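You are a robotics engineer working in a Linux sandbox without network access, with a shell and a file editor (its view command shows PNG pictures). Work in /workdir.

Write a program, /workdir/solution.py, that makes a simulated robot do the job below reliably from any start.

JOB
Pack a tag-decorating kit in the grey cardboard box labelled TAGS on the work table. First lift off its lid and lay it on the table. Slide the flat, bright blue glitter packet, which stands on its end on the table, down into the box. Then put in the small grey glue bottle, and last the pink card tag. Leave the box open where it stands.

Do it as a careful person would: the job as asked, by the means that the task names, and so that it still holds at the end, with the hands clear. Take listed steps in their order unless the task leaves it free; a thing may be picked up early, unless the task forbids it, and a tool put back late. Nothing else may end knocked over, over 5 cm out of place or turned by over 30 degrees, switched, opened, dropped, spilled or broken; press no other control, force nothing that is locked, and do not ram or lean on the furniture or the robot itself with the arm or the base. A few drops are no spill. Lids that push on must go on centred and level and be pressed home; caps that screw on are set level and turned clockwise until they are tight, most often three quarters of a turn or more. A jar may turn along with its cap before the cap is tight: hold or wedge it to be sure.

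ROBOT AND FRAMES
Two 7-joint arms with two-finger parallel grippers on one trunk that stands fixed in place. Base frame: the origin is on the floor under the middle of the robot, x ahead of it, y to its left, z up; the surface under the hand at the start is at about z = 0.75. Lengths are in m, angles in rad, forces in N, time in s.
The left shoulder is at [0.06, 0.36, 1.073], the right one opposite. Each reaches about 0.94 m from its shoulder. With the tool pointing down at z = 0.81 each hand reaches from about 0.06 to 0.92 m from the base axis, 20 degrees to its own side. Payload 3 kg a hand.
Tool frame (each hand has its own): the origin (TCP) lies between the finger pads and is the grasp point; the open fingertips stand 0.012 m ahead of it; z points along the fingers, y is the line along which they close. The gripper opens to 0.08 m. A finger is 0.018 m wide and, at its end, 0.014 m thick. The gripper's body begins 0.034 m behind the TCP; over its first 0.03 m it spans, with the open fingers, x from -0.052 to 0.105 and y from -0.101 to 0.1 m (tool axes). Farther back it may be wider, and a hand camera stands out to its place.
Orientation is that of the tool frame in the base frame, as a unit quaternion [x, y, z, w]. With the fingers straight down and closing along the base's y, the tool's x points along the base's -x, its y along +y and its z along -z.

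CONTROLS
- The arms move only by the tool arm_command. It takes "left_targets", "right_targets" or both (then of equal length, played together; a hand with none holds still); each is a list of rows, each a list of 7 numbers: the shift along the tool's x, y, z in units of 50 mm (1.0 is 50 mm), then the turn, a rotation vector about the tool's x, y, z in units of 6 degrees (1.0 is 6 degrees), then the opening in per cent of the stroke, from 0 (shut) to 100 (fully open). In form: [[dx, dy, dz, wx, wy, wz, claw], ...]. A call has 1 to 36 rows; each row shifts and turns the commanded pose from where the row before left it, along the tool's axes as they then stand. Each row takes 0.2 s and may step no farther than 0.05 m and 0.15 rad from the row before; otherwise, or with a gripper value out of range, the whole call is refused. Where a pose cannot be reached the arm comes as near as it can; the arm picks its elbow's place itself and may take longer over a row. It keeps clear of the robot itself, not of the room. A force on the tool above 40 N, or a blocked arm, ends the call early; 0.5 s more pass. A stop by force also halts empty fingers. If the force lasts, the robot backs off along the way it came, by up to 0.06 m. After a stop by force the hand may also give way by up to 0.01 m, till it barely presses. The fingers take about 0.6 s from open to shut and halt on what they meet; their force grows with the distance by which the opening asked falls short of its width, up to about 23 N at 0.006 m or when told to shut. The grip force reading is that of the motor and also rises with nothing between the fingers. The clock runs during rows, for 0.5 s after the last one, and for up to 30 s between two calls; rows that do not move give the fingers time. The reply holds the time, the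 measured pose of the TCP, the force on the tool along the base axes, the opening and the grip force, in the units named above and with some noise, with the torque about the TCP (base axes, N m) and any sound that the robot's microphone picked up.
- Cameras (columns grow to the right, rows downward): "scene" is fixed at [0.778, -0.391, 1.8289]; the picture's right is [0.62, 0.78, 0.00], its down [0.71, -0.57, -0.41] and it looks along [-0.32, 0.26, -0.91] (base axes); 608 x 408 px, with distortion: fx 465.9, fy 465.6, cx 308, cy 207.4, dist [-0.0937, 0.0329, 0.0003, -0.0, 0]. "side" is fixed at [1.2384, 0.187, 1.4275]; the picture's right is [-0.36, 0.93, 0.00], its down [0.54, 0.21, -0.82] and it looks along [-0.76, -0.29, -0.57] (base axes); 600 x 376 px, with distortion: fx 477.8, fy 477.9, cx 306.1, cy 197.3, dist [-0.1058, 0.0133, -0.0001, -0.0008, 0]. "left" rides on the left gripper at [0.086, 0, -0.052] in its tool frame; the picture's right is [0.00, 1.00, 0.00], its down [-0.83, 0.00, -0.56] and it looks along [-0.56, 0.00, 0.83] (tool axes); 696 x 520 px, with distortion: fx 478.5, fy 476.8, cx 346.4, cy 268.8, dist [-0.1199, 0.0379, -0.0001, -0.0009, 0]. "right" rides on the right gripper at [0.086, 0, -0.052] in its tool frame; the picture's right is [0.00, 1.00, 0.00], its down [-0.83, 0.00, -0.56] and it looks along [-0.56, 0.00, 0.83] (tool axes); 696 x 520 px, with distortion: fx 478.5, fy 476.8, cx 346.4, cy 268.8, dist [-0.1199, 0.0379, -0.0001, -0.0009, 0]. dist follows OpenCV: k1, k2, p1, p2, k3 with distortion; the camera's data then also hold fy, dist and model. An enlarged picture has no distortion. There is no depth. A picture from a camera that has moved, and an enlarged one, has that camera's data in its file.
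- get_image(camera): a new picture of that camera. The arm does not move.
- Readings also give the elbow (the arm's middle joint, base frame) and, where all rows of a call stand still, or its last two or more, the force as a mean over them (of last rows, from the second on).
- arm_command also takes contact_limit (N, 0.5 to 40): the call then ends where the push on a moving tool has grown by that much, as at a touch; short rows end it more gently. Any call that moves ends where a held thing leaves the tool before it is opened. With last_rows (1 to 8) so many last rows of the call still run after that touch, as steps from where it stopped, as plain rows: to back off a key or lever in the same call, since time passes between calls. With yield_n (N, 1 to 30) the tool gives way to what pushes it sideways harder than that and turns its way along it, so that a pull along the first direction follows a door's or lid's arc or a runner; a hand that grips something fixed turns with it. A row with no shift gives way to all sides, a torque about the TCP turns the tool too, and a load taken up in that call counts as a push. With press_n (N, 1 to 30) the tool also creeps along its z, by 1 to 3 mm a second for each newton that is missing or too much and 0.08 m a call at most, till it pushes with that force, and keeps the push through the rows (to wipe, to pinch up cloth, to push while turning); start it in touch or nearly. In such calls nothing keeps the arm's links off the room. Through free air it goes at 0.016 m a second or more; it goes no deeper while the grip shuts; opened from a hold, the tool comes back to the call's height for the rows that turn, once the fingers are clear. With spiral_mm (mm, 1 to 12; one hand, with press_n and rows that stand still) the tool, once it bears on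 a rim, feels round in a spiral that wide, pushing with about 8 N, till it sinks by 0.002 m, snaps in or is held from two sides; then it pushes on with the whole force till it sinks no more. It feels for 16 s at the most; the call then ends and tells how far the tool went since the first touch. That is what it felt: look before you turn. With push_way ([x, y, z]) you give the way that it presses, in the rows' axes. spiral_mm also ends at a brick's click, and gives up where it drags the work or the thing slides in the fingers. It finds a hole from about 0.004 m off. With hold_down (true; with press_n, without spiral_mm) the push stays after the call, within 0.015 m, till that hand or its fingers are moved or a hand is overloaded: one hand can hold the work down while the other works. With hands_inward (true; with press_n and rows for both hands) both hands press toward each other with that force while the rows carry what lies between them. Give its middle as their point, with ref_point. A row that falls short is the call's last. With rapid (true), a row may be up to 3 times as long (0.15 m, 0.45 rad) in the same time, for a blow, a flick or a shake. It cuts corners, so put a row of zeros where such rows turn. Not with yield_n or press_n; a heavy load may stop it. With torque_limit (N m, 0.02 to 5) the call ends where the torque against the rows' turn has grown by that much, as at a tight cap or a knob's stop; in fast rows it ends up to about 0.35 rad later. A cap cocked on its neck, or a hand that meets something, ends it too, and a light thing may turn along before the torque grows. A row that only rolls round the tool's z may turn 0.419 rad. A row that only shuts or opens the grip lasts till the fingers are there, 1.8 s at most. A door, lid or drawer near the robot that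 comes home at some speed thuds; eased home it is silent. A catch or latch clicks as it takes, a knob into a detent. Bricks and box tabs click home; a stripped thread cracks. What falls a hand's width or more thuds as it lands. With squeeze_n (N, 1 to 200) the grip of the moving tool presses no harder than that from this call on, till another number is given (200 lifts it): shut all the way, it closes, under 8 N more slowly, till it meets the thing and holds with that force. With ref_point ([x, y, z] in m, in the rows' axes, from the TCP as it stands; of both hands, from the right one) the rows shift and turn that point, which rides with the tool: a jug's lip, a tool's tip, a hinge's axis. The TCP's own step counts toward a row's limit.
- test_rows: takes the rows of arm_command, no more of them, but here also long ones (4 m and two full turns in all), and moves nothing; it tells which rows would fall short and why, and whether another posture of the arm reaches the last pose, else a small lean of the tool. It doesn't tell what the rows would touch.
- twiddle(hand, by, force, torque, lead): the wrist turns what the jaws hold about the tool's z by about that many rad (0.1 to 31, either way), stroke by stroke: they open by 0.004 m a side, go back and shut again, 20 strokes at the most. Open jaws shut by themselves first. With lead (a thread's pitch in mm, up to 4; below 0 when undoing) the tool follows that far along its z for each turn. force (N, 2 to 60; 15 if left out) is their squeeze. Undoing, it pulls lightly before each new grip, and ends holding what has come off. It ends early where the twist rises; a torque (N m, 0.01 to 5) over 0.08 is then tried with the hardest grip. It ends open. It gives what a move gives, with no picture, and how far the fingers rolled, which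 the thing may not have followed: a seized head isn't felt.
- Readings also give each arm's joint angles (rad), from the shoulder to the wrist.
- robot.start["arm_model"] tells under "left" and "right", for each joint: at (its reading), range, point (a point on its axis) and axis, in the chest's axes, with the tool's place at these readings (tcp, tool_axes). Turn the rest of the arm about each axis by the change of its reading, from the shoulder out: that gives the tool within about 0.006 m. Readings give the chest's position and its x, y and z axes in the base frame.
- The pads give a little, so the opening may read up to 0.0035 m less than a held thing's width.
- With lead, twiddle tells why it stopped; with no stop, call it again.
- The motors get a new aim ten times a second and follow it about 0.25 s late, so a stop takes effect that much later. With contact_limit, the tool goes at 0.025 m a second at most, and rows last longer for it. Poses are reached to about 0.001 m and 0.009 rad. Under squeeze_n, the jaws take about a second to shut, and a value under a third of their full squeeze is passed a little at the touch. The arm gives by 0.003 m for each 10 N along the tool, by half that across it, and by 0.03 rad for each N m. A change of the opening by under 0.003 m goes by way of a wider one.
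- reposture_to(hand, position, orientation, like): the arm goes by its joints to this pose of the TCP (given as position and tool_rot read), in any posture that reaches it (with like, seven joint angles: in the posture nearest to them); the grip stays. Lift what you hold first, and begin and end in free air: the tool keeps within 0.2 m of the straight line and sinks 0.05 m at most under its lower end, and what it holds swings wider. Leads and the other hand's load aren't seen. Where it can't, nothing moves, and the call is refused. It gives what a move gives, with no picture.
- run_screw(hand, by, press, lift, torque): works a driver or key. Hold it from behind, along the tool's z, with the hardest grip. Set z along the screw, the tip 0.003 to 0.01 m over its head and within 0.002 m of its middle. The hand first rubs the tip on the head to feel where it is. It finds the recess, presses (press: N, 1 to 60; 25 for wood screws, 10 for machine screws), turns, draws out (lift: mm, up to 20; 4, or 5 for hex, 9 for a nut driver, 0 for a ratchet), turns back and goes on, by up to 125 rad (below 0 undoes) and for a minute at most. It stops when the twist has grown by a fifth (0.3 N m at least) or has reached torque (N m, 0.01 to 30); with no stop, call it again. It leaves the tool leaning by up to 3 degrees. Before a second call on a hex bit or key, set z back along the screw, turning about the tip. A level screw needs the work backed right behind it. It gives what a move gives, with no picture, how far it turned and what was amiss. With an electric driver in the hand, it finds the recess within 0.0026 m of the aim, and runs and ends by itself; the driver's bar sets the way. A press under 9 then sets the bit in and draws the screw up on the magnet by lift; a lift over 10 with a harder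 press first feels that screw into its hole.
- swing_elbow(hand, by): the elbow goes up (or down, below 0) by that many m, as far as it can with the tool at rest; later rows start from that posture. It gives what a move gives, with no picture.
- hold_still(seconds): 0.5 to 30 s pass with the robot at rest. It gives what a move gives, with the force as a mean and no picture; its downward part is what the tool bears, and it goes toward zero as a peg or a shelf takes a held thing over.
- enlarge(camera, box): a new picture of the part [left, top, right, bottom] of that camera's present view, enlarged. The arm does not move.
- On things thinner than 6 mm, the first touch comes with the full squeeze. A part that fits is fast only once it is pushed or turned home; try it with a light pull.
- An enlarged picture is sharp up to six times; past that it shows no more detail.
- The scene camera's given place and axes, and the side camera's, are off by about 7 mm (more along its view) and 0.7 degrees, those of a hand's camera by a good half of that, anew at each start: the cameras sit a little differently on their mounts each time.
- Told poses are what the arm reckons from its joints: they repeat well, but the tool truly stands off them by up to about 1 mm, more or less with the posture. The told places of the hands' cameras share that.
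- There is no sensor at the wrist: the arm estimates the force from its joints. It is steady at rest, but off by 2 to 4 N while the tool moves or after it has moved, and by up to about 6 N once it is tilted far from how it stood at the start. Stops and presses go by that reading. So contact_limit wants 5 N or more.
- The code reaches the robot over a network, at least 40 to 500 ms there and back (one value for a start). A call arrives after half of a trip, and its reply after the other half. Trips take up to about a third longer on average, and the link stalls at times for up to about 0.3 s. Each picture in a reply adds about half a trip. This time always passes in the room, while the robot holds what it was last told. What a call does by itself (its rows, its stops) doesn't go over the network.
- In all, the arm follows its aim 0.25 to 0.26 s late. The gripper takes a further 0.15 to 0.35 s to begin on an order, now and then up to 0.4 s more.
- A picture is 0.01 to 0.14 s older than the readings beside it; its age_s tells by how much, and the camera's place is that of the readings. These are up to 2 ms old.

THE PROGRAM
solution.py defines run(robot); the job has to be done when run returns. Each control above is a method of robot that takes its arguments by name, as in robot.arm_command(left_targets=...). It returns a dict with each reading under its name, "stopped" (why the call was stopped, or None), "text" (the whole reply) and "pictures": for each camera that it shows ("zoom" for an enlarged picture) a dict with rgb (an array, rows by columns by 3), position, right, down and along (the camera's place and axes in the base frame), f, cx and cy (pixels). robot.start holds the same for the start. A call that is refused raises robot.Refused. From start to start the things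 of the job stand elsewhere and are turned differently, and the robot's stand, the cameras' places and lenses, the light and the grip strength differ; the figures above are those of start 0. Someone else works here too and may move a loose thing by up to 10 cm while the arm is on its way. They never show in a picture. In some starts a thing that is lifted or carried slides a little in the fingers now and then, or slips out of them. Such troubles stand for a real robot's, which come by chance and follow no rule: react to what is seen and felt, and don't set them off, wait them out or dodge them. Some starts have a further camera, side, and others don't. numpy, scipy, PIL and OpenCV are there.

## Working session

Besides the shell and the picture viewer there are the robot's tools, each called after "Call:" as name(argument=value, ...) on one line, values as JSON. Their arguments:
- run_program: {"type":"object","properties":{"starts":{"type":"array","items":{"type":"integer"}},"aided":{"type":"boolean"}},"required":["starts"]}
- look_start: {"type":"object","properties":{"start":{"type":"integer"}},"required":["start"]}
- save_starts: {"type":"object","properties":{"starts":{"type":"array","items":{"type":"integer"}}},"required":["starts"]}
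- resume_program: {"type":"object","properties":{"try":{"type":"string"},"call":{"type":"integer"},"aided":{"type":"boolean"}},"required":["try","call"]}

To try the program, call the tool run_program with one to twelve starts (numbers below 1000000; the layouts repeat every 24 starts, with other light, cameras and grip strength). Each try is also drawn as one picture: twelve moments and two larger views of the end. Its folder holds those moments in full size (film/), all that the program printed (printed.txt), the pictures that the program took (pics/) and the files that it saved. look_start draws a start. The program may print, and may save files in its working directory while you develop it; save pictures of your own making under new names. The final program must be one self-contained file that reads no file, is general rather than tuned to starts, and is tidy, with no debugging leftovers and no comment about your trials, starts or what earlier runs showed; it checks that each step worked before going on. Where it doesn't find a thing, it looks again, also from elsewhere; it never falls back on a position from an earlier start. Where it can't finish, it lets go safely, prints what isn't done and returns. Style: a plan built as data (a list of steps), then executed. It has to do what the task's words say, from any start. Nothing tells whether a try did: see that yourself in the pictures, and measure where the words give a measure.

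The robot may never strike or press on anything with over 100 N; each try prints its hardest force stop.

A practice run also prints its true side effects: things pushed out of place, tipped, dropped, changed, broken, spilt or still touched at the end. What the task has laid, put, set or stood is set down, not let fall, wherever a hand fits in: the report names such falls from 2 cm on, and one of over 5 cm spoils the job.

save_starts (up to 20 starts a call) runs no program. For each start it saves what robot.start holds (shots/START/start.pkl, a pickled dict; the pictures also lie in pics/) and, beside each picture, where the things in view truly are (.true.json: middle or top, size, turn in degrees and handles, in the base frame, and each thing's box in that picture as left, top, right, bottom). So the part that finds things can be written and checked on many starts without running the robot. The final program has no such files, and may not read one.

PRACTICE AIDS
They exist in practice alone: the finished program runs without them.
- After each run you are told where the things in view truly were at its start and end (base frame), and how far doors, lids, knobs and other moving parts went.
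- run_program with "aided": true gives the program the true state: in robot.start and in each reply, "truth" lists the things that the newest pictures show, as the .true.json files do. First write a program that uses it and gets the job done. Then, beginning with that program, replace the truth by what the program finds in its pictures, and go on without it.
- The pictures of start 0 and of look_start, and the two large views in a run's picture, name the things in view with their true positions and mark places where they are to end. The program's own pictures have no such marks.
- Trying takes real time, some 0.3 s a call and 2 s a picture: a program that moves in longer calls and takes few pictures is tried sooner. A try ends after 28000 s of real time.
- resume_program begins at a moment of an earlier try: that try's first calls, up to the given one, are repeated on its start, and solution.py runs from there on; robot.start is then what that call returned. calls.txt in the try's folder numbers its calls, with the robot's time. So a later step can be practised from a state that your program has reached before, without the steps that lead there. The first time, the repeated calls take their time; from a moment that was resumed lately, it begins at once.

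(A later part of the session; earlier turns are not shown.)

```bash
cd /workdir && cat src/c_scene.py
```

```text
# ---------------------------------------------------------------- the table and what stands on it

CROWDED = 4.0


class Table:
    """The table's near edge, and how much bare wood there is around each place."""
    CELL = 0.0025
    GRID = np.stack(np.broadcast_arrays(np.arange(0.2, 1.0, CELL)[:, None], np.arange(-0.9, 0.7, CELL), TABLE), -1)

    def __init__(self, views, bodies):
        tints = dict.fromkeys((shape.colour for shape in THINGS), 0)
        framed, shown, wooden, papered, hue = np.zeros((5, *self.GRID.shape[:2]))
        for view in views:
            pixels = view.project(self.GRID)
            clear = sample(view.without(bodies).open, pixels) > 0.99
            red, blue, light = (sample(image.astype(np.float32), pixels) for image in view.hues())
            wood = clear & (COLOURS["wood"](red, blue, light) > 0.4)
            around = gaussian_filter(light * wood, 16) / (gaussian_filter(1.0 * wood, 16) + 1e-6)
            wood &= light < around + 0.2  # things of paler wood stand out from the table around them
            framed += sample(view.open, pixels) > 0.99
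            shown += clear
            wooden += wood
            papered += clear & ~wood & (COLOURS["paper"](red, blue, light) > 0.5)
            hue += wood * off_wood(red, blue)
            for name in tints:
                tints[name] += clear * COLOURS[name](red, blue, light)
        self.tinted = {name: np.uint8(tint >= np.minimum(0.5 * shown, 1.1)) for name, tint in tints.items()}
        self.edge, self.inward = self.find_edge(hue, wooden)
        self.to_clutter = self.distances((framed == 0) | (wooden < 0.5 * shown))
        self.to_objects = self.distances((framed == 0) | (wooden + papered < 0.5 * shown))

    def distances(self, covered):
        patches = cv2.morphologyEx(np.uint8(covered & (self.inside(self.GRID) > 0.01)), cv2.MORPH_OPEN, np.ones((4, 4)))
        return distance_transform_edt(patches == 0) * self.CELL

    def lookup(self, image, points, stride=1):
        cells = (np.asarray(points)[..., :2] - self.GRID[0, 0, :2]) / (self.CELL * stride)
        return map_coordinates(image, np.moveaxis(cells, -1, 0), order=1, mode="nearest")

    def find_edge(self, hue, weight):
        """The line across which the mean hue steps from the floor's wood to the table's."""
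        depths, across = np.arange(0.22, 0.62, 0.001), np.arange(-0.5, 0.5, 0.005)
        lines = []
        for slant in np.arange(-8, 8.1, 0.25) * DEG:
            points = depths[:, None, None] * heading(slant) + across[:, None] * heading(slant + np.pi / 2)
            counts = self.lookup(weight, points).sum(1)
            profile = uniform_filter1d(self.lookup(hue, points).sum(1) / (counts + 20), 9)
            rise = (profile[10:] - profile[:-10]) * (np.minimum(counts[10:], counts[:-10]) > 60)
            lines.append((rise.max(), depths[rise.argmax() + 5], slant))
        rise, edge, slant = max(lines)
        if rise < 0.02:
            raise Trouble("the table's edge is not seen")
        return edge, slant

    def spot(self, inside, across):
        return (self.edge + inside) * heading(self.inward) + across * heading(self.inward + np.pi / 2) + TABLE * UP

    def inside(self, points):
        return np.asarray(points) @ heading(self.inward) - self.edge

    def bears(self, spot):
        return self.inside(spot) > -0.02 and self.GRID[0, 0, 1] < spot[1] < self.GRID[0, -1, 1]

    def room(self, points):
        return self.lookup(self.to_clutter, points)

    def crowding(self, points):
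        """A cost for a hand that comes low over clutter of unknown height, which is anything but flat paper."""
        near = ramp(self.lookup(self.to_objects, points), 0.04, 0.012)
        return CROWDED * np.max(near * ramp(points[:, 2] - TABLE, 0.11, 0.07))

    def is_fixture(self, shape, pose):
        """Whether this has lain among the clutter from the first and only looks like the thing."""
        axis = apply(pose, np.linspace(-UP, UP, 11) * shape.half)
        return np.sum((self.room(axis) == 0) & (self.lookup(self.tinted[shape.colour], axis) > 0)) > 1


SWEEPS = (  # pairs of tool poses, left and right, from which the whole table is seen
    [(tool((0.47, left, 1.22), 0, 12 * DEG), tool((0.47, right, 1.22), 0, 12 * DEG))
     for left, right in ((0.1, -0.52), (0.42, -0.2))],
    [(tool((0.58, left, 1.15), -80 * DEG, 20 * DEG), tool((0.58, right, 1.15), 80 * DEG, 20 * DEG))
     for left, right in ((0.0, -0.55), (0.25, -0.3), (0.5, -0.05))],
)
STRAIGHT_DOWN = 34 * DEG  # the tool's pitch at which its camera looks so
CALIBRATION = ((-85, 0.3, 10), (0, 0.36, 20), (85, 0.3, 10))  # turn, distance and pitch of each look


class Scene:
    """Finds the things with the hands' cameras and remembers where they are."""

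    def __init__(self, robot, arms):
        self.robot, self.arms = robot, arms
        self.cameras = {hand: Camera() for hand in HANDS}
        self.poses = {}
        self.views = []  # kept until the table is mapped from them
        self.table = None

    def snap(self, hand):
        view = View(self.robot.get_image(camera=hand)["pictures"][hand], self.cameras[hand])
        margin = 0.002 if self.cameras[hand].mount.any() else 0.005
        view = view.without(apply(self.arms.pose(hand), finger) for finger in fingers(self.arms.opening(hand), margin))
        if self.table is None:
            self.views = self.views[-19:] + [view]
        return view

    def obstacles(self, *besides):
        return [(shape, pose) for shape, pose in self.poses.items() if shape not in besides]

    def gap(self, points, *besides):
        """The least distance from the points to the known things other than those named."""
        return min([shape.distance(pose, points).min() for shape, pose in self.obstacles(*besides)], default=1.0)

    def unblocked(self, view, shape, pose):
        """The view with the things masked that stand in front of this one or have its colour."""
        def in_front(other):
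            nearer = np.linalg.norm((place(other) - place(view.eye))[:2]) < distance
            return other[2, 3] > TABLE + 0.02 and pose[2, 3] < BOX_RIM - 0.03 and (nearer or pose[2, 3] < TABLE + 0.02)
        distance = np.linalg.norm((place(pose) - place(view.eye))[:2])
        return view.without(other.corners(at) for other, at in self.obstacles(shape)
                            if in_front(at) or other.colour == shape.colour)

    def sightings(self, view, shape):
        """Where a view shows the thing, the best first. What has slipped may lie or lean on the lid or the box."""
        def over_lid(sighting):
            return LID.distance(self.poses[LID], vec(*place(sighting.pose)[:2], TABLE)) < 0.008

        def to_props(points):
            return self.gap(np.atleast_2d(points), *THINGS)
        found = search(view, shape, TABLE)
        if LID in self.poses and shape in THINGS:
            raised = search(view, shape, TABLE + 2 * LID.half[2])
            found = [*itertools.filterfalse(over_lid, found), *filter(over_lid, raised)]
            for level in (TABLE, BOX_RIM - 0.02) if shape.leans and all(s.match < 0.8 for s in found) else ():
                for sighting in search(view, shape, level, ANY_TURN, lambda spot: to_props(spot) < 0.08):
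                    body = apply(sighting.pose, shell(shape.half))
                    if sighting.good and to_props(body) < 0.008 and body[:, 2].min() > TABLE - 0.008:
                        found.append(sighting)
        return sorted(found, key=lambda sighting: -sighting.merit)

    def follow(self, views, shape, guess=None):
        """Update a thing's pose from views of the place where it was; tells whether it was seen."""
        guess = self.poses[shape] if guess is None else guess
        views = [self.unblocked(view, shape, guess) for view in views]
        best = fit(views, shape, guess)
        if best.match < 0.8 or best.seen < 0.35 or shape.askew(guess):
            found = [fit(views, shape, s.pose) for view in views for s in self.sightings(view, shape)[:3]
                     if apart(s.pose, guess) < 0.15 and self.plausible(shape, s.pose)]
            better = [s for s in found if s.seen > 0.6 and s.merit > best.merit + 0.05]
            best = max(better, key=lambda sighting: sighting.merit, default=best)
        if best.good:
            self.poses[shape] = shape.alike(best.pose, guess)
        return best.good

    def look(self, hand, spot, turn=0.0, distance=0.28, pitch=20 * DEG):
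        """Take a picture of a spot, from as near to the wished direction as the arm allows."""
        for back, share in itertools.product((0, 0.1, 0.2), np.linspace(1, 0, 11)):
            pose = tool((0, 0, 0), bearing(spot - SHOULDER[hand]) + turn * share,
                        pitch * share - (1 - share) * (10 * DEG + back))
            pose = shifted(pose, spot - apply(pose, CAMERA_AT + (distance + back) * CAMERA_WAY))
            if strain(hand, pose) < 1.2 and pose[2, 3] > GUARDED:
                self.arms.travel(hand, pose)
                return self.snap(hand)
        raise Trouble("a place is too far away to look at")

    def nearer_hand(self, spot):
        hand = "left" if spot[1] > 0.05 else "right"
        return OTHER[hand] if self.arms.load[hand] else hand

    def inspect(self, shape, guess):
        """Look at a thing from close by, and from a second side if it is not seen or lies askew."""
        spot = place(guess)
        hand = self.nearer_hand(spot)
        views = [self.look(hand, spot)]
        if not self.follow(views, shape, guess):
            views = []
        elif not shape.askew(guess := self.poses[shape]):
            return True
        return self.follow([*views, self.look(hand, spot, -80 * DEG * SIDE[hand])], shape, guess)

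    def sweep(self, stations):
        views = []
        for goals in stations:
            self.arms.move({hand: [overhead(hand, self.arms.aim[hand]), goal] for hand, goal in zip(HANDS, goals)})
            views += [self.snap(hand) for hand in HANDS]
        return views

    def plausible(self, shape, pose):
        """Whether a sighting is within reach on the table, and neither in the box nor part of the clutter."""
        spot = place(pose)
        if shape is not BOX and BOX in self.poses:
            outside = BOX.distance(self.poses[BOX], np.vstack([spot + 0.03 * UP, shape.corners(pose)]))
            if outside[0] == 0 or outside[1:].max() < 0.004:
                return False
        if self.table is not None and (not self.table.bears(spot) or self.table.is_fixture(shape, pose)):
            return False
        return min(np.linalg.norm(spot - at) for at in SHOULDER.values()) < 0.88

    def guesses(self, views, shape):
        """Different places where the thing may be, the likeliest first."""
        found = [s for view in views for s in self.sightings(view, shape) if s.match > 0.5 and s.seen > 0.3]
        poses = []
        for sighting in sorted(found, key=lambda s: -s.merit - 0.1 * (s.pose[2, 2] > 0.999)):
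            if all(apart(sighting.pose, pose) > 0.05 for pose in poses) and self.plausible(shape, sighting.pose):
                poses.append(sighting.pose)
        return poses[:3]

    def outlooks(self):
        """Fresh views to search in, set by set: of the whole table, then from straight over each side of the box."""
        yield from map(self.sweep, SWEEPS)
        for side in turns(4, 2 * np.pi) if BOX in self.poses else ():
            spot = apply(self.poses[BOX], side[:3, 0] * (BOX.half + 0.02))
            with contextlib.suppress(Trouble):
                yield [self.look(self.nearer_hand(spot), spot, 0, 0.32, STRAIGHT_DOWN)]

    def finds(self, shape, views=()):
        """Look for a thing: where it was, where these views suggest, or else anywhere on the table."""
        if shape in self.poses and self.inspect(shape, self.poses[shape]):
            return True
        self.poses.pop(shape, None)
        return any(self.inspect(shape, guess) for outlook in itertools.chain([views], self.outlooks())
                   for guess in self.guesses(outlook, shape))

    def locate(self, shape, views=()):
        if not self.finds(shape, views):
            raise Trouble(f"the {shape.name} is not found")

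    def stays(self, hand, shape):
        """Whether the thing is still in its place. If this can't be told from here, the hand looks and comes back."""
        before, station = self.poses[shape], self.arms.aim[hand]
        seen = self.follow([self.snap(hand)], shape)
        if not seen:
            self.locate(shape)
        if apart(before, self.poses[shape]) > 0.005 or angle_between(before, self.poses[shape]) > 5 * DEG:
            return False
        if not seen:
            self.arms.travel(hand, station)
        return True

    def recall(self, shape):
        """A thing's pose as last seen; it is looked for if it was lost from view."""
        if shape not in self.poses:
            self.locate(shape)
        return self.poses[shape]

    def calibrate(self, hand, shape, guess):
        """Learn how the camera sits on the hand by looking at one thing from three sides; tells whether that worked."""
        camera = self.cameras[hand]
        views = [self.unblocked(self.look(hand, place(guess), turn * DEG, distance, pitch * DEG), shape, guess)
                 for turn, distance, pitch in CALIBRATION]
        sighting = fit(views, shape, guess, camera=camera, reaches=(16, 20, 12, 8, 5, 3, 3))
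        agreed = sighting.match > 0.8 and sighting.seen > 0.6 and np.all(abs(camera.mount) < 4 * MOUNT_ERROR)
        if agreed:
            self.poses[shape] = sighting.pose
        else:
            camera.mount = np.zeros(6)
        return agreed
```

```bash
cd /workdir && sed -n 1,520p src/d_steps.py
```

```text
class Job:
    """Everything that the steps share."""

    def __init__(self, robot):
        self.arms = Arms(robot)
        self.scene = Scene(robot, self.arms)
        self.packed = {}  # each thing's place in the box's frame, once it is on its way there
        self.released = set()  # the things that were let go in the box


def attempt(job, action):
    """Run an action; gives its result, or None if it met trouble of any kind."""
    try:
        return action(job)
    except Exception as trouble:
        print(f"{type(trouble).__name__}: {trouble}")
        return None


def cheapest(options, complaint, accept=lambda choice: True, tries=12):
    """The accepted choice of least cost among (cost, choice) pairs."""
    for cost, choice in sorted(options, key=lambda option: option[0])[:tries]:
        if np.isfinite(cost) and accept(choice):
            return choice
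    raise Trouble(complaint)


# ---------------------------------------------------------------- looking over the table

def survey(job):
    scene, views = job.scene, []
    for stations in SWEEPS:
        views += scene.sweep(stations)
        for camera in scene.cameras.values():
            learn_cast(camera, [view for view in views if view.camera is camera])
        marks = [(shape, guess) for shape in (SHUT_BOX, TAG) for guess in scene.guesses(views, shape)]
        scene.poses = dict(reversed(marks))
        for hand, camera in scene.cameras.items():
            for shape, guess in sorted(marks, key=lambda mark: (mark[1] is not scene.poses[mark[0]],
                                                                abs(mark[1][1, 3] - SHOULDER[hand][1]))):
                if camera.mount.any() or scene.calibrate(hand, shape, guess):
                    break
        if all(camera.mount.any() for camera in scene.cameras.values()):
            break
    else:
        raise Trouble("neither the box nor the tag is seen well")
    for shape in THINGS:
        scene.locate(shape, views)
    scene.table = Table(scene.views, [apply(pose, cuboid(shape.half + 0.008)) for shape, pose in scene.obstacles()])
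    scene.views.clear()


def surveyed(job):
    return job.scene.table is not None and all(shape in job.scene.poses for shape in THINGS)


# ---------------------------------------------------------------- the lid
# It is wider than a gripper opens, so it is clamped between the fingertips of both hands. A hold is
# [x, y, z of the lid's middle, bearing of the left hand, half span, left tilt, right tilt].

LID_OPENING = 0.044
LID_CONTACT = vec(-0.009, 0, FINGERTIP)
LID_PRELOAD = 0.003
LID_BEARINGS = (30 * DEG, 150 * DEG)
LID_TILTS = vec(18, 25, 32, 40, 48, 56) * DEG
LID_CARRY = TABLE + 0.22


def holding(hold, hand):
    outward = hold[3] + (np.pi if hand == "right" else 0)
    pose = tool((0, 0, 0), outward + np.pi, -hold[5 + HANDS.index(hand)])
    return shifted(pose, hold[:3] + hold[4] * heading(outward) - apply(pose, LID_CONTACT))


def changed(hold, wider=0.0, higher=0.0):
    return hold + vec(0, 0, higher, 0, wider, 0, 0)


def hold_paths(*holds):
    return {hand: [holding(hold, hand) for hold in holds] for hand in HANDS}


def lid_pose(hold):
    return frame(hold[:3], UP * (hold[3] + (0 if hold[4] > LID.half[:2].mean() else np.pi / 2)))


def lid_hold_at(box, quarter, tilts):
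    """The hold across the lid's length or, a quarter turn on, across its width."""
    axis = (bearing(box[:3, 0]) + quarter * np.pi / 2) % np.pi
    return vec(*apply(box, LID_SEAT), axis, LID.half[quarter], *tilts)


def lid_pickups(scene):
    """Ways to take hold of the lid, with their costs."""
    box, points = scene.poses[SHUT_BOX], hand_points(LID_OPENING)

    def cost(hand, quarter, tilt):
        hold = lid_hold_at(box, quarter, (tilt, tilt))
        poses = [holding(changed(hold, wider, higher), hand) for wider, higher in ((0, 0), (0.02, 0), (0, 0.08))]
        gap = min(scene.gap(apply(pose, points), SHUT_BOX) for pose in poses)
        return max(strain(hand, pose) for pose in poses) + tightness(gap, 0.006, 0.02) + tilt

    for quarter, tilts in itertools.product((0, 1), itertools.product(LID_TILTS, repeat=2)):
        hold = lid_hold_at(box, quarter, tilts)
        if LID_BEARINGS[0] <= hold[3] <= LID_BEARINGS[1]:
            yield sum(cost(hand, quarter, tilt) for hand, tilt in zip(HANDS, tilts)) + 0.5 * quarter, hold


def lid_place_cost(scene, hold, pickup):
    """How poor a place for the lid is: it wants bare wood, room for both hands and a free way for the tag."""
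    table, pose = scene.table, lid_pose(hold)
    rim = apply(pose, LID_RIM)
    cost = (tightness(table.inside(rim).min(), 0.012, 0.04) + tightness(table.room(rim).min(), 0.006, 0.02)
            + tightness(scene.gap(rim), 0.015, 0.06) + 0.5 * abs(hold[3] - pickup[3]))
    if not np.isfinite(cost) or scene.gap(hold[None, :3]) < LID.half[1]:
        return np.inf
    for hand in HANDS:
        grip = holding(changed(hold, 0.008), hand)
        points = apply(grip, LID_HAND)
        cost += strain(hand, grip) + tightness(scene.gap(points, TAG), 0.016, 0.04) + 2 * table.crowding(points)
    tag = place(scene.poses[TAG])
    ways = (np.linspace(tag, table.spot(STAGING, across), 20) for across in (0.05, 0.1, 0.15, 0.2, 0.25))
    return cost + 3 * min(ramp(min(LID.distance(pose, way).min(), scene.gap(way[-1:], TAG, BOTTLE, PACKET)), 0.08, 0.02)
                          for way in ways)


LID_RIM = shell((*LID.half[:2], 0), (0, 0, -0.008), pitch=0.012)
LID_HAND = hand_points(LID_OPENING)


def lid_places(scene, pickup):
    for inside, across, axis in itertools.product(np.arange(0.06, 0.4, 0.02), np.arange(-0.36, 0.37, 0.02),
                                                  np.linspace(*LID_BEARINGS, 9)):
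        middle = scene.table.spot(inside, across) + UP * LID.half[2]
        hold = vec(*middle, axis, pickup[4], LID_TILTS[0], LID_TILTS[0])
        yield lid_place_cost(scene, hold, pickup), hold


def carry(start, end):
    """Holds in short steps from one to the other, at the height of carrying."""
    start, end = (changed(hold, higher=LID_CARRY - hold[2]) for hold in (start, end))
    count = max(np.linalg.norm((end - start)[:3]) / 0.015, abs(end - start)[3:].max() / 0.04)
    return np.linspace(start, end, int(count) + 2)


def lid_place(job, pickup, lead_in):
    """The best place for the lid that both arms can carry it to."""
    def reachable(hold):
        way = carry(pickup, hold)
        return (all(np.isfinite(strain(hand, holding(step, hand))) for step in way for hand in HANDS)
                and job.arms.can_follow(hold_paths(*lead_in, *way[np.linspace(0, len(way) - 1, 5).astype(int)], hold)))
    return cheapest(lid_places(job.scene, pickup), "there is no room for the lid", reachable, tries=40)


def straddle_lid(job):
    """Bring the hands to either side of the lid; gives the hold and the place for the lid."""
    arms, scene = job.arms, job.scene
    for _ in range(3):
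        arms.park(*HANDS)
        arms.claw.update(dict.fromkeys(HANDS, LID_OPENING))
        hold = cheapest(lid_pickups(scene), "the lid is out of reach",
                        lambda hold: arms.can_follow(hold_paths(changed(hold, 0.06, 0.14), hold)), tries=30)
        above = changed(hold, 0.06, 0.14)
        goal = lid_place(job, hold, [above, hold])
        arms.move({hand: [overhead(hand, holding(above, hand))] for hand in HANDS})
        for higher, guard in ((0.05, {}), (0, dict(contact_limit=12))):
            arms.move(hold_paths(changed(hold, 0.02, higher)), **guard)
            if not scene.follow([scene.snap(hand) for hand in HANDS], SHUT_BOX):
                raise Trouble("the box is no longer where it was")
            before, hold = hold, lid_hold_at(scene.poses[SHUT_BOX], int(hold[4] < LID.half[0]), hold[5:])
            if np.linalg.norm((hold - before)[:3]) > 0.01 or abs(hold[3] - before[3]) > 5 * DEG:
                break
        else:
            return hold, goal
    raise Trouble("the box keeps moving")


def clamp_lid(arms, hold):
    """Close both hands on the lid until they are felt to press; gives the preload."""
    def squeeze():
        return (arms.force("left") - arms.force("right")) @ heading(hold[3]) / 2
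    arms.move(hold_paths(changed(hold, 0.008)), step=0.01)
    arms.move(hold_paths(changed(hold, 0.004)), step=0.002)
    loose = squeeze()
    for preload in LID_PRELOAD + vec(0, 0.001, 0.002):
        arms.move(hold_paths(changed(hold, -preload)), step=0.002, braced=True)
        if squeeze() - loose > 6:
            return preload
    raise Trouble("the lid is not felt between the hands")


def place_is_free(job, hold, goal):
    """From over the lid's place, look whether anything has been put there meanwhile."""
    scene = job.scene
    lid = apply(lid_pose(hold), cuboid(LID.half + 0.003))
    views = [scene.snap(hand).without([lid]) for hand in HANDS]
    for shape in (BOX, PACKET, BOTTLE, TAG):
        if apart(scene.poses[shape], lid_pose(goal)) < 0.35:
            scene.follow(views, shape)
    return np.isfinite(lid_place_cost(scene, goal, hold))


def lay_lid(job):
    """Lift the lid off and lay it on the table, or back on the box if no place stays free."""
    arms, scene = job.arms, job.scene
    if BOX in scene.poses:
        raise Trouble("the lid is off the box but is not seen on the table")
    scene.recall(SHUT_BOX)
    pickup, goal = straddle_lid(job)
    preload = clamp_lid(arms, pickup)

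    def bring(*holds, step=0.02):
        arms.move(hold_paths(*(changed(hold, -preload) for hold in holds)), step=step, braced=True)
        return holds[-1]
    hold = bring(changed(pickup, higher=0.03), step=0.005)
    scene.poses[BOX] = scene.poses.pop(SHUT_BOX)
    for changes_left in (2, 1, 0):
        hold = bring(*carry(hold, goal))
        if place_is_free(job, hold, goal):
            scene.poses[LID] = lid_pose(goal)
            break
        goal = attempt(job, lambda job: lid_place(job, hold, [])) if changes_left else None
        if goal is None:
            goal = pickup
            bring(*carry(hold, goal))
            break
    bring(changed(goal, higher=0.025))
    bring(goal, step=0.004)
    arms.move(hold_paths(changed(goal, 0.012, 0.002)), step=0.004)
    clear = TRAVEL + 0.01 - goal[2]
    arms.move(hold_paths(changed(goal, 0.012, 0.05), changed(goal, 0.02, clear - 0.08), changed(goal, 0.06, clear)),
              step=0.03)


def lid_lies(job):
    scene = job.scene
    if LID in scene.poses and scene.inspect(LID, scene.poses[LID]):
        return True
    scene.poses.pop(LID, None)
    if BOX in scene.poses:
        box = scene.poses.pop(BOX)
        view = scene.look(scene.nearer_hand(place(box)), place(box))
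        shut = fit([view], SHUT_BOX, box).merit > fit([view], BOX, box).merit
        scene.poses[SHUT_BOX if shut else BOX] = box
    if SHUT_BOX in scene.poses:
        scene.locate(SHUT_BOX)
        return False
    scene.locate(LID)
    return True


# ---------------------------------------------------------------- putting things into the box
# The packet stands across the box toward one end; the bottle and the tag share the other end.

RETREAT = 0.07
PLACES = {  # along the box, across it and the turn in degrees; where a thing catches, its next place is tried
    PACKET: [(-0.021, across, 90) for across in (0, 0.002, -0.002, 0.004, -0.004)],
    BOTTLE: [(0.033, 0.018, 90), (0.033, -0.018, 90), (0.04, 0, 90), (-0.033, 0.018, 90), (-0.04, -0.018, 90)],
    TAG: [(0.036, -0.005, 0), (0.036, -0.009, 0), (-0.047, 0, 90), (0.044, 0, 90), (0.024, 0, 90), (-0.036, 0, 0)],
}


@dataclass(eq=False)
class Load:
    """A thing in a hand: its pose in the tool frame and its width between the fingers."""
    shape: Shape
    pose: np.ndarray
    width: float


def slots(job, shape, choice):
    """How the thing may stand at one of its places, in the box's frame, given what is in there already."""
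    along, across, turn = PLACES[shape][choice]
    others = {other: slot for other, slot in job.packed.items() if other is not shape}
    ends = [-np.sign(others[PACKET][0, 3])] if PACKET in others else (-1, 1)
    sides = [np.copysign(1, others[BOTTLE][1, 3])] if BOTTLE in others else (1,) if choice else (-1, 1)
    height = BOX_FLOOR + shape.half[2] - TABLE - BOX.half[2]
    return [frame((along * end, across * side, height), UP * (turn + half) * DEG) @ frame(turn=(0, flip, 0))
            for end, side, half, flip in itertools.product(ends, sides, (0, 180), (0, np.pi))]


def stowings(job, hand, load, choice=0):
    """Tool poses that stand the held thing in the box, with their costs."""
    box = job.scene.poses[BOX]
    for slot in slots(job, load.shape, choice):
        pose = box @ slot @ inverse(load.pose)
        if abs(load.pose[1, 1]) > 0.9 and pose[2, 2] < -np.cos((25 if load.shape is TAG else 10) * DEG):
            cost = max(strain(hand, pose), strain(hand, shifted(pose, UP * 0.15)))
            change = stance(hand, pose) - stance(hand, job.arms.aim[hand])
            yield cost + 0.1 * abs(change[3]) + 2 * min(np.hypot(*change[:2]), 0.05), (slot, pose)


def stowing_cost(job, hand, load, choice=0):
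    return min((cost for cost, _ in stowings(job, hand, load, choice)), default=np.inf)


SAGGED = vec(1e-4, 1e-4, 0.004, 0.001, 0.001, 0.003)
SWIVELLED = vec(0.006, 0.001, 0.004, 0.01, 0.15, 0.02)


def see_load(job, hand, view):
    """Measure how the thing sits in the fingers; tells whether it was seen. It may have sagged or swivelled."""
    load, grip = job.arms.load[hand], job.arms.pose(hand)
    best = fit([view], load.shape, grip @ load.pose, SAGGED)
    for turn, slip in itertools.product(vec(0, -8, 8, -20, 20, -35, 35) * DEG, (0, 0.008)):
        if best.match > 0.85:
            break
        sighting = fit([view], load.shape, grip @ frame((0, 0, slip), (0, turn, 0)) @ load.pose, SWIVELLED, grip)
        best = sighting if sighting.match > best.match + 0.15 and sighting.good else best
    if best.good:
        load.pose = inverse(grip) @ best.pose
    return best.good


def line_up(job, hand, choice):
    """Hold the thing just over its place in the box, going by a look at both; gives the final tool pose."""
    arms, scene = job.arms, job.scene
    load, relocated = arms.load[hand], False
    for looks in range(6):
        slot, pose = cheapest(stowings(job, hand, load, choice), f"the {load.shape.name} cannot go in as it is held")
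        job.packed[load.shape] = slot
        above = shifted(pose, UP * (BOX_RIM - BOX_FLOOR + 0.015))
        if looks and apart(arms.pose(hand), above) < 0.003 and angle_between(arms.pose(hand), above) < 2 * DEG:
            arms.trim(hand, above)
            return pose
        arms.travel(hand, above)
        view = scene.snap(hand)
        if load.shape is not TAG:
            see_load(job, hand, view)
        held = apply(arms.pose(hand) @ load.pose, cuboid(load.shape.half + 0.002))
        if not scene.follow([view.without([held])], BOX) and not relocated:
            scene.locate(BOX)
            relocated = True
    raise Trouble(f"the {load.shape.name} does not line up with the box")


def stow(job, hand):
    """Lower the held thing into the box until it stands or the hand meets the rim, and let go."""
    arms = job.arms
    load, stops = arms.load[hand], []
    for choice in range(len(PLACES[load.shape])):
        if choice and not np.isfinite(stowing_cost(job, hand, load, choice)):
            continue
        if load.shape is TAG:
            show_tag(job, hand)
        pose = line_up(job, hand, choice)
        over_rim = apply(pose, PALM[abs(PALM[:, 1]) < BOX.half[0] + 0.02])[:, 2].min() - BOX_RIM
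        way = arms.pose(hand)[2, 3] - pose[2, 3] + min(over_rim, 0)
        left = arms.feel(hand, -UP * (way + 0.003))
        if not arms.load[hand]:
            raise Trouble(f"the {load.shape.name} slipped out of the fingers")
        sunk = load.shape.corners(arms.pose(hand) @ load.pose)[:, 2].max() < BOX_RIM - 0.004
        on_another = left < 0.045 and any(abs(left - stop) < 0.004 for stop in stops)
        if left < 0.012 or sunk or on_another:
            break
        stops.append(left)
        arms.shift(hand, UP * (way + 0.003 - left), step=0.01)
    else:
        raise Trouble(f"the {load.shape.name} catches on the way in")
    arms.ease(hand)
    job.released.add(load.shape)
    let_go(job, hand, load.width + 0.005)


def let_go(job, hand, opening):
    arms = job.arms
    arms.load[hand] = None
    arms.grip(hand, min(opening, STROKE))
    arms.shift(hand, -RETREAT * arms.aim[hand][:3, 2], step=0.01)


def in_box(job, shape):
    """Look down into the box for the thing. One that was not let go there is first looked for on the table."""
    scene = job.scene
    if shape not in job.released and scene.finds(shape):
        return False
    for turn, aside in ((0, 0), (80, 0.025), (-80, -0.025)):
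        box = scene.recall(BOX)
        slot = job.packed.get(shape, np.eye(4))
        spot = apply(box, (slot[0, 3], aside, BOX.half[2]))
        view = scene.look(scene.nearer_hand(spot), spot, turn * DEG, 0.22, STRAIGHT_DOWN)
        if not scene.follow([view], BOX):
            scene.locate(BOX)
        mouth = view.cover(apply(scene.poses[BOX], cuboid(vec(*BOX.half[:2] - 2 * BOX_WALL, 0), (0, 0, BOX.half[2]))))
        if shown_inside(view, shape, mouth):
            return True
    job.released.discard(shape)
    return False


def shown_inside(view, shape, mouth):
    colour = view.colour("pale" if shape is BOTTLE else shape.colour)
    patch = cv2.morphologyEx(np.uint8((colour > 0.5) & mouth), cv2.MORPH_OPEN, np.ones((3, 3)))
    return patch.sum() > {PACKET: 3000, BOTTLE: 250, TAG: 300}[shape]


# ---------------------------------------------------------------- the packet and the bottle
# Each hold is a cost, the grasp's height on the thing's axis, its depth under the side that the hand leans to
# (None: on the axis), and the hand's pitch to the axis. Slanted holds stand a fallen thing up; the
# last ones only lay it where that can be done.

HOLDS = {
    PACKET: [(0, 0.0495, None, 0), (0.3, 0.0545, None, 0), (0.6, 0.0545, 0.02, 0), (0.6, 0.0545, 0.051, 0)]
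            + [(1 + (abs(pitch) > 50), 0.038, 0.016, pitch) for pitch in (-65, -45, -25, 25, 45, 65)]
            + [(4, height, 0.012, pitch) for height in (0, 0.035) for pitch in (-90, 90)],
    BOTTLE: [(0, 0.0445, None, 0), (1, 0.038, None, 25), (1, 0.038, None, -25), (1, 0.038, None, 45),
             (1, 0.037, 0.01, -45), (1.3, 0.037, 0.01, -55), (2, 0.002, 0.009, 68)]
            + [(4, height, 0.01, pitch) for height in (-0.033, -0.008, 0.035) for pitch in (-110, -90, -70, 90)]
            + [(4, -0.03, 0.009, pitch) for pitch in (-135, 135)],
}
TIPS = {  # how each thing may be set down, in degrees about its x and y axes
    PACKET: [(0, 0), (180, 0), (90, 0), (-90, 0), (0, 90), (0, -90)],
    BOTTLE: [(0, 0), (0, 90), (0, -90)],
    TAG: [(50, 0), (-50, 0), (130, 0), (-130, 0)],
}
HOVER = 0.042


@dataclass(eq=False)
class Grasp:
    hand: str
    pose: np.ndarray
    opening: float
    load: Load

    @property
    def hover(self):
        return self.pose @ frame((0, 0, -HOVER))


def grips(shape, pose):
    """Tool poses that grasp the thing with the jaws closing level, as (cost, pose, load)."""
    spins = turns(24, 2 * np.pi) if shape is BOTTLE else turns(4, 2 * np.pi) + turns(4, 2 * np.pi, (np.pi, 0, 0))
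    for spin, (cost, height, depth, pitch) in itertools.product(spins, HOLDS[shape]):
        side = shape.half[0] if shape is BOTTLE else abs(spin[:3, 0]) @ shape.half
        offset = 0 if depth is None else np.copysign(1, pitch) * (side - depth)
        grip = pose @ spin @ tool((offset, 0, height), 0, pitch * DEG)
        if abs(grip[2, 1]) < 0.1 and grip[2, 2] < -0.4 and abs(offset) < side:
            if shape is BOTTLE:
                yield cost, grip, Load(shape, inverse(grip) @ pose @ spin, 0.016 if height > 0.025 else 0.028)
            else:
                yield cost, grip, Load(shape, inverse(grip) @ pose, 2 * abs(spin[:3, 1]) @ shape.half)


def grasps(job, shape):
    """Grasps with their costs; one that cannot put the thing straight into the box costs more."""
    scene = job.scene
    pose = scene.poses[shape]
    level = shape.corners(pose)[:, 2].min()
    underfoot = (TAG, LID) if level > TABLE + LID.half[2] else (TAG,)
    for cost, grip, load in grips(shape, pose):
        cost += tightness(shape.distance(pose, apply(grip, HAND_BODY)).min(), 0.003, 0.006)
        for hand in HANDS:
            effort = cost + max(strain(hand, grip), strain(hand, grip @ frame((0, 0, -HOVER))))
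            if not np.isfinite(effort):
                continue
            effort += min(stowing_cost(job, hand, load), 4) + 0.1 * angle_between(grip, job.arms.aim[hand])
            for penalty, slack in ((0, 0.03), (0.3, 0.014)):
                grasp = Grasp(hand, grip, min(load.width + slack, STROKE), load)
                points = np.vstack([apply(at, hand_points(grasp.opening)) for at in (grip, grasp.hover)])
                room = (tightness(scene.gap(points, shape, *underfoot), 0.003, 0.015)
                        + tightness(points[:, 2].min() - level, 0.0005, 0.003) + 0.3 * scene.table.crowding(points))
                yield effort + penalty + room, grasp


def shoves(job, shape):
    """Pushes with shut fingers that bring the thing into the open, as (cost, (hand, first pose, shift))."""
    scene, table = job.scene, job.scene.table
    pose, points = scene.poses[shape], hand_points(0.0)
    body = apply(pose, shell(shape.half))
    ways = bearing(scene.poses[BOX][:3, 0]) + np.arange(0, 360, 15) * DEG
    contacts, core = [vec(*place(pose)[:2], body[:, 2].max() - 0.006)], body
    if shape.askew(pose):
        contacts = apply(pose, vec(0, -0.025, 0.025, -0.045, 0.045)[:, None] * UP) + 0.006 * UP
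        core = apply(pose, 0.8 * shell(shape.half))
    for way, length in itertools.product(ways, (0.06, 0.1, 0.14)):
        shift = length * heading(way)
        track = np.vstack([core + share * shift for share in np.linspace(0.1, 1, 6)])
        cost = (tightness(table.inside(body + shift).min(), 0.03, 0.1) + 4 * length
                + 6 * ramp(scene.gap(body + shift, shape, TAG, LID), 0.12, 0) + table.crowding(body + shift))
        if scene.gap(track, shape, TAG) < min(scene.gap(core, shape, TAG) - 0.002, 0.005) or not np.isfinite(cost):
            continue
        for contact, quarter, pitch in itertools.product(contacts, range(4), vec(0, 25, 45, 60, -22, -45) * DEG):
            tip = contact - (((contact - body) @ heading(way)).max() + 0.02) * heading(way)
            yaw = way + quarter * np.pi / 2
            start = tool(tip + 0.01 * (quarter % 2) * np.sin(pitch) * heading(yaw), yaw, pitch)
            path = [shifted(start, by) for by in (0.08 * UP, *np.linspace(0 * shift, shift, 5), shift + 0.08 * UP)]
            if apply(start, points)[:, 2].min() < TABLE + 0.004 or min(strain(hand, start) for hand in HANDS) > 3:
                continue
            swept = np.vstack([apply(at, points) for at in path])
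            room = (tightness(scene.gap(swept, shape, TAG), 0.004, 0.02) + table.crowding(swept) + abs(pitch)
                    + tightness(shape.distance(pose, apply(start, HAND_BODY)).min(), 0.008, 0.012))
            for hand in HANDS if np.isfinite(room) else ():
                yield cost + room + max(strain(hand, at) for at in path), (hand, start, shift)


def shove(job, shape):
    """Push a fallen thing away from what hems it in."""
    arms, scene = job.arms, job.scene

    def reachable(push):
        hand, start, shift = push
        return arms.can_follow({hand: arms.route(hand, start) + [shifted(start, shift)]})
    arms.park(*HANDS)
    hand, start, shift = cheapest(shoves(job, shape), f"the {shape.name} cannot be pushed free", reachable, tries=30)
    arms.claw[hand] = 0.0
    arms.travel(hand, start)
    arms.feel(hand, shift, limit=10)
    scene.poses[shape] = shifted(scene.poses[shape], place(arms.pose(hand)) - place(start))
    arms.move({hand: [shifted(arms.aim[hand], 0.08 * UP - 0.05 * shift)]}, step=0.01)
    arms.claw[hand] = STROKE
    scene.locate(shape)


def fetch(job, shape):
    """Pick the thing up; gives the hand that has it."""
    arms, scene = job.arms, job.scene
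```

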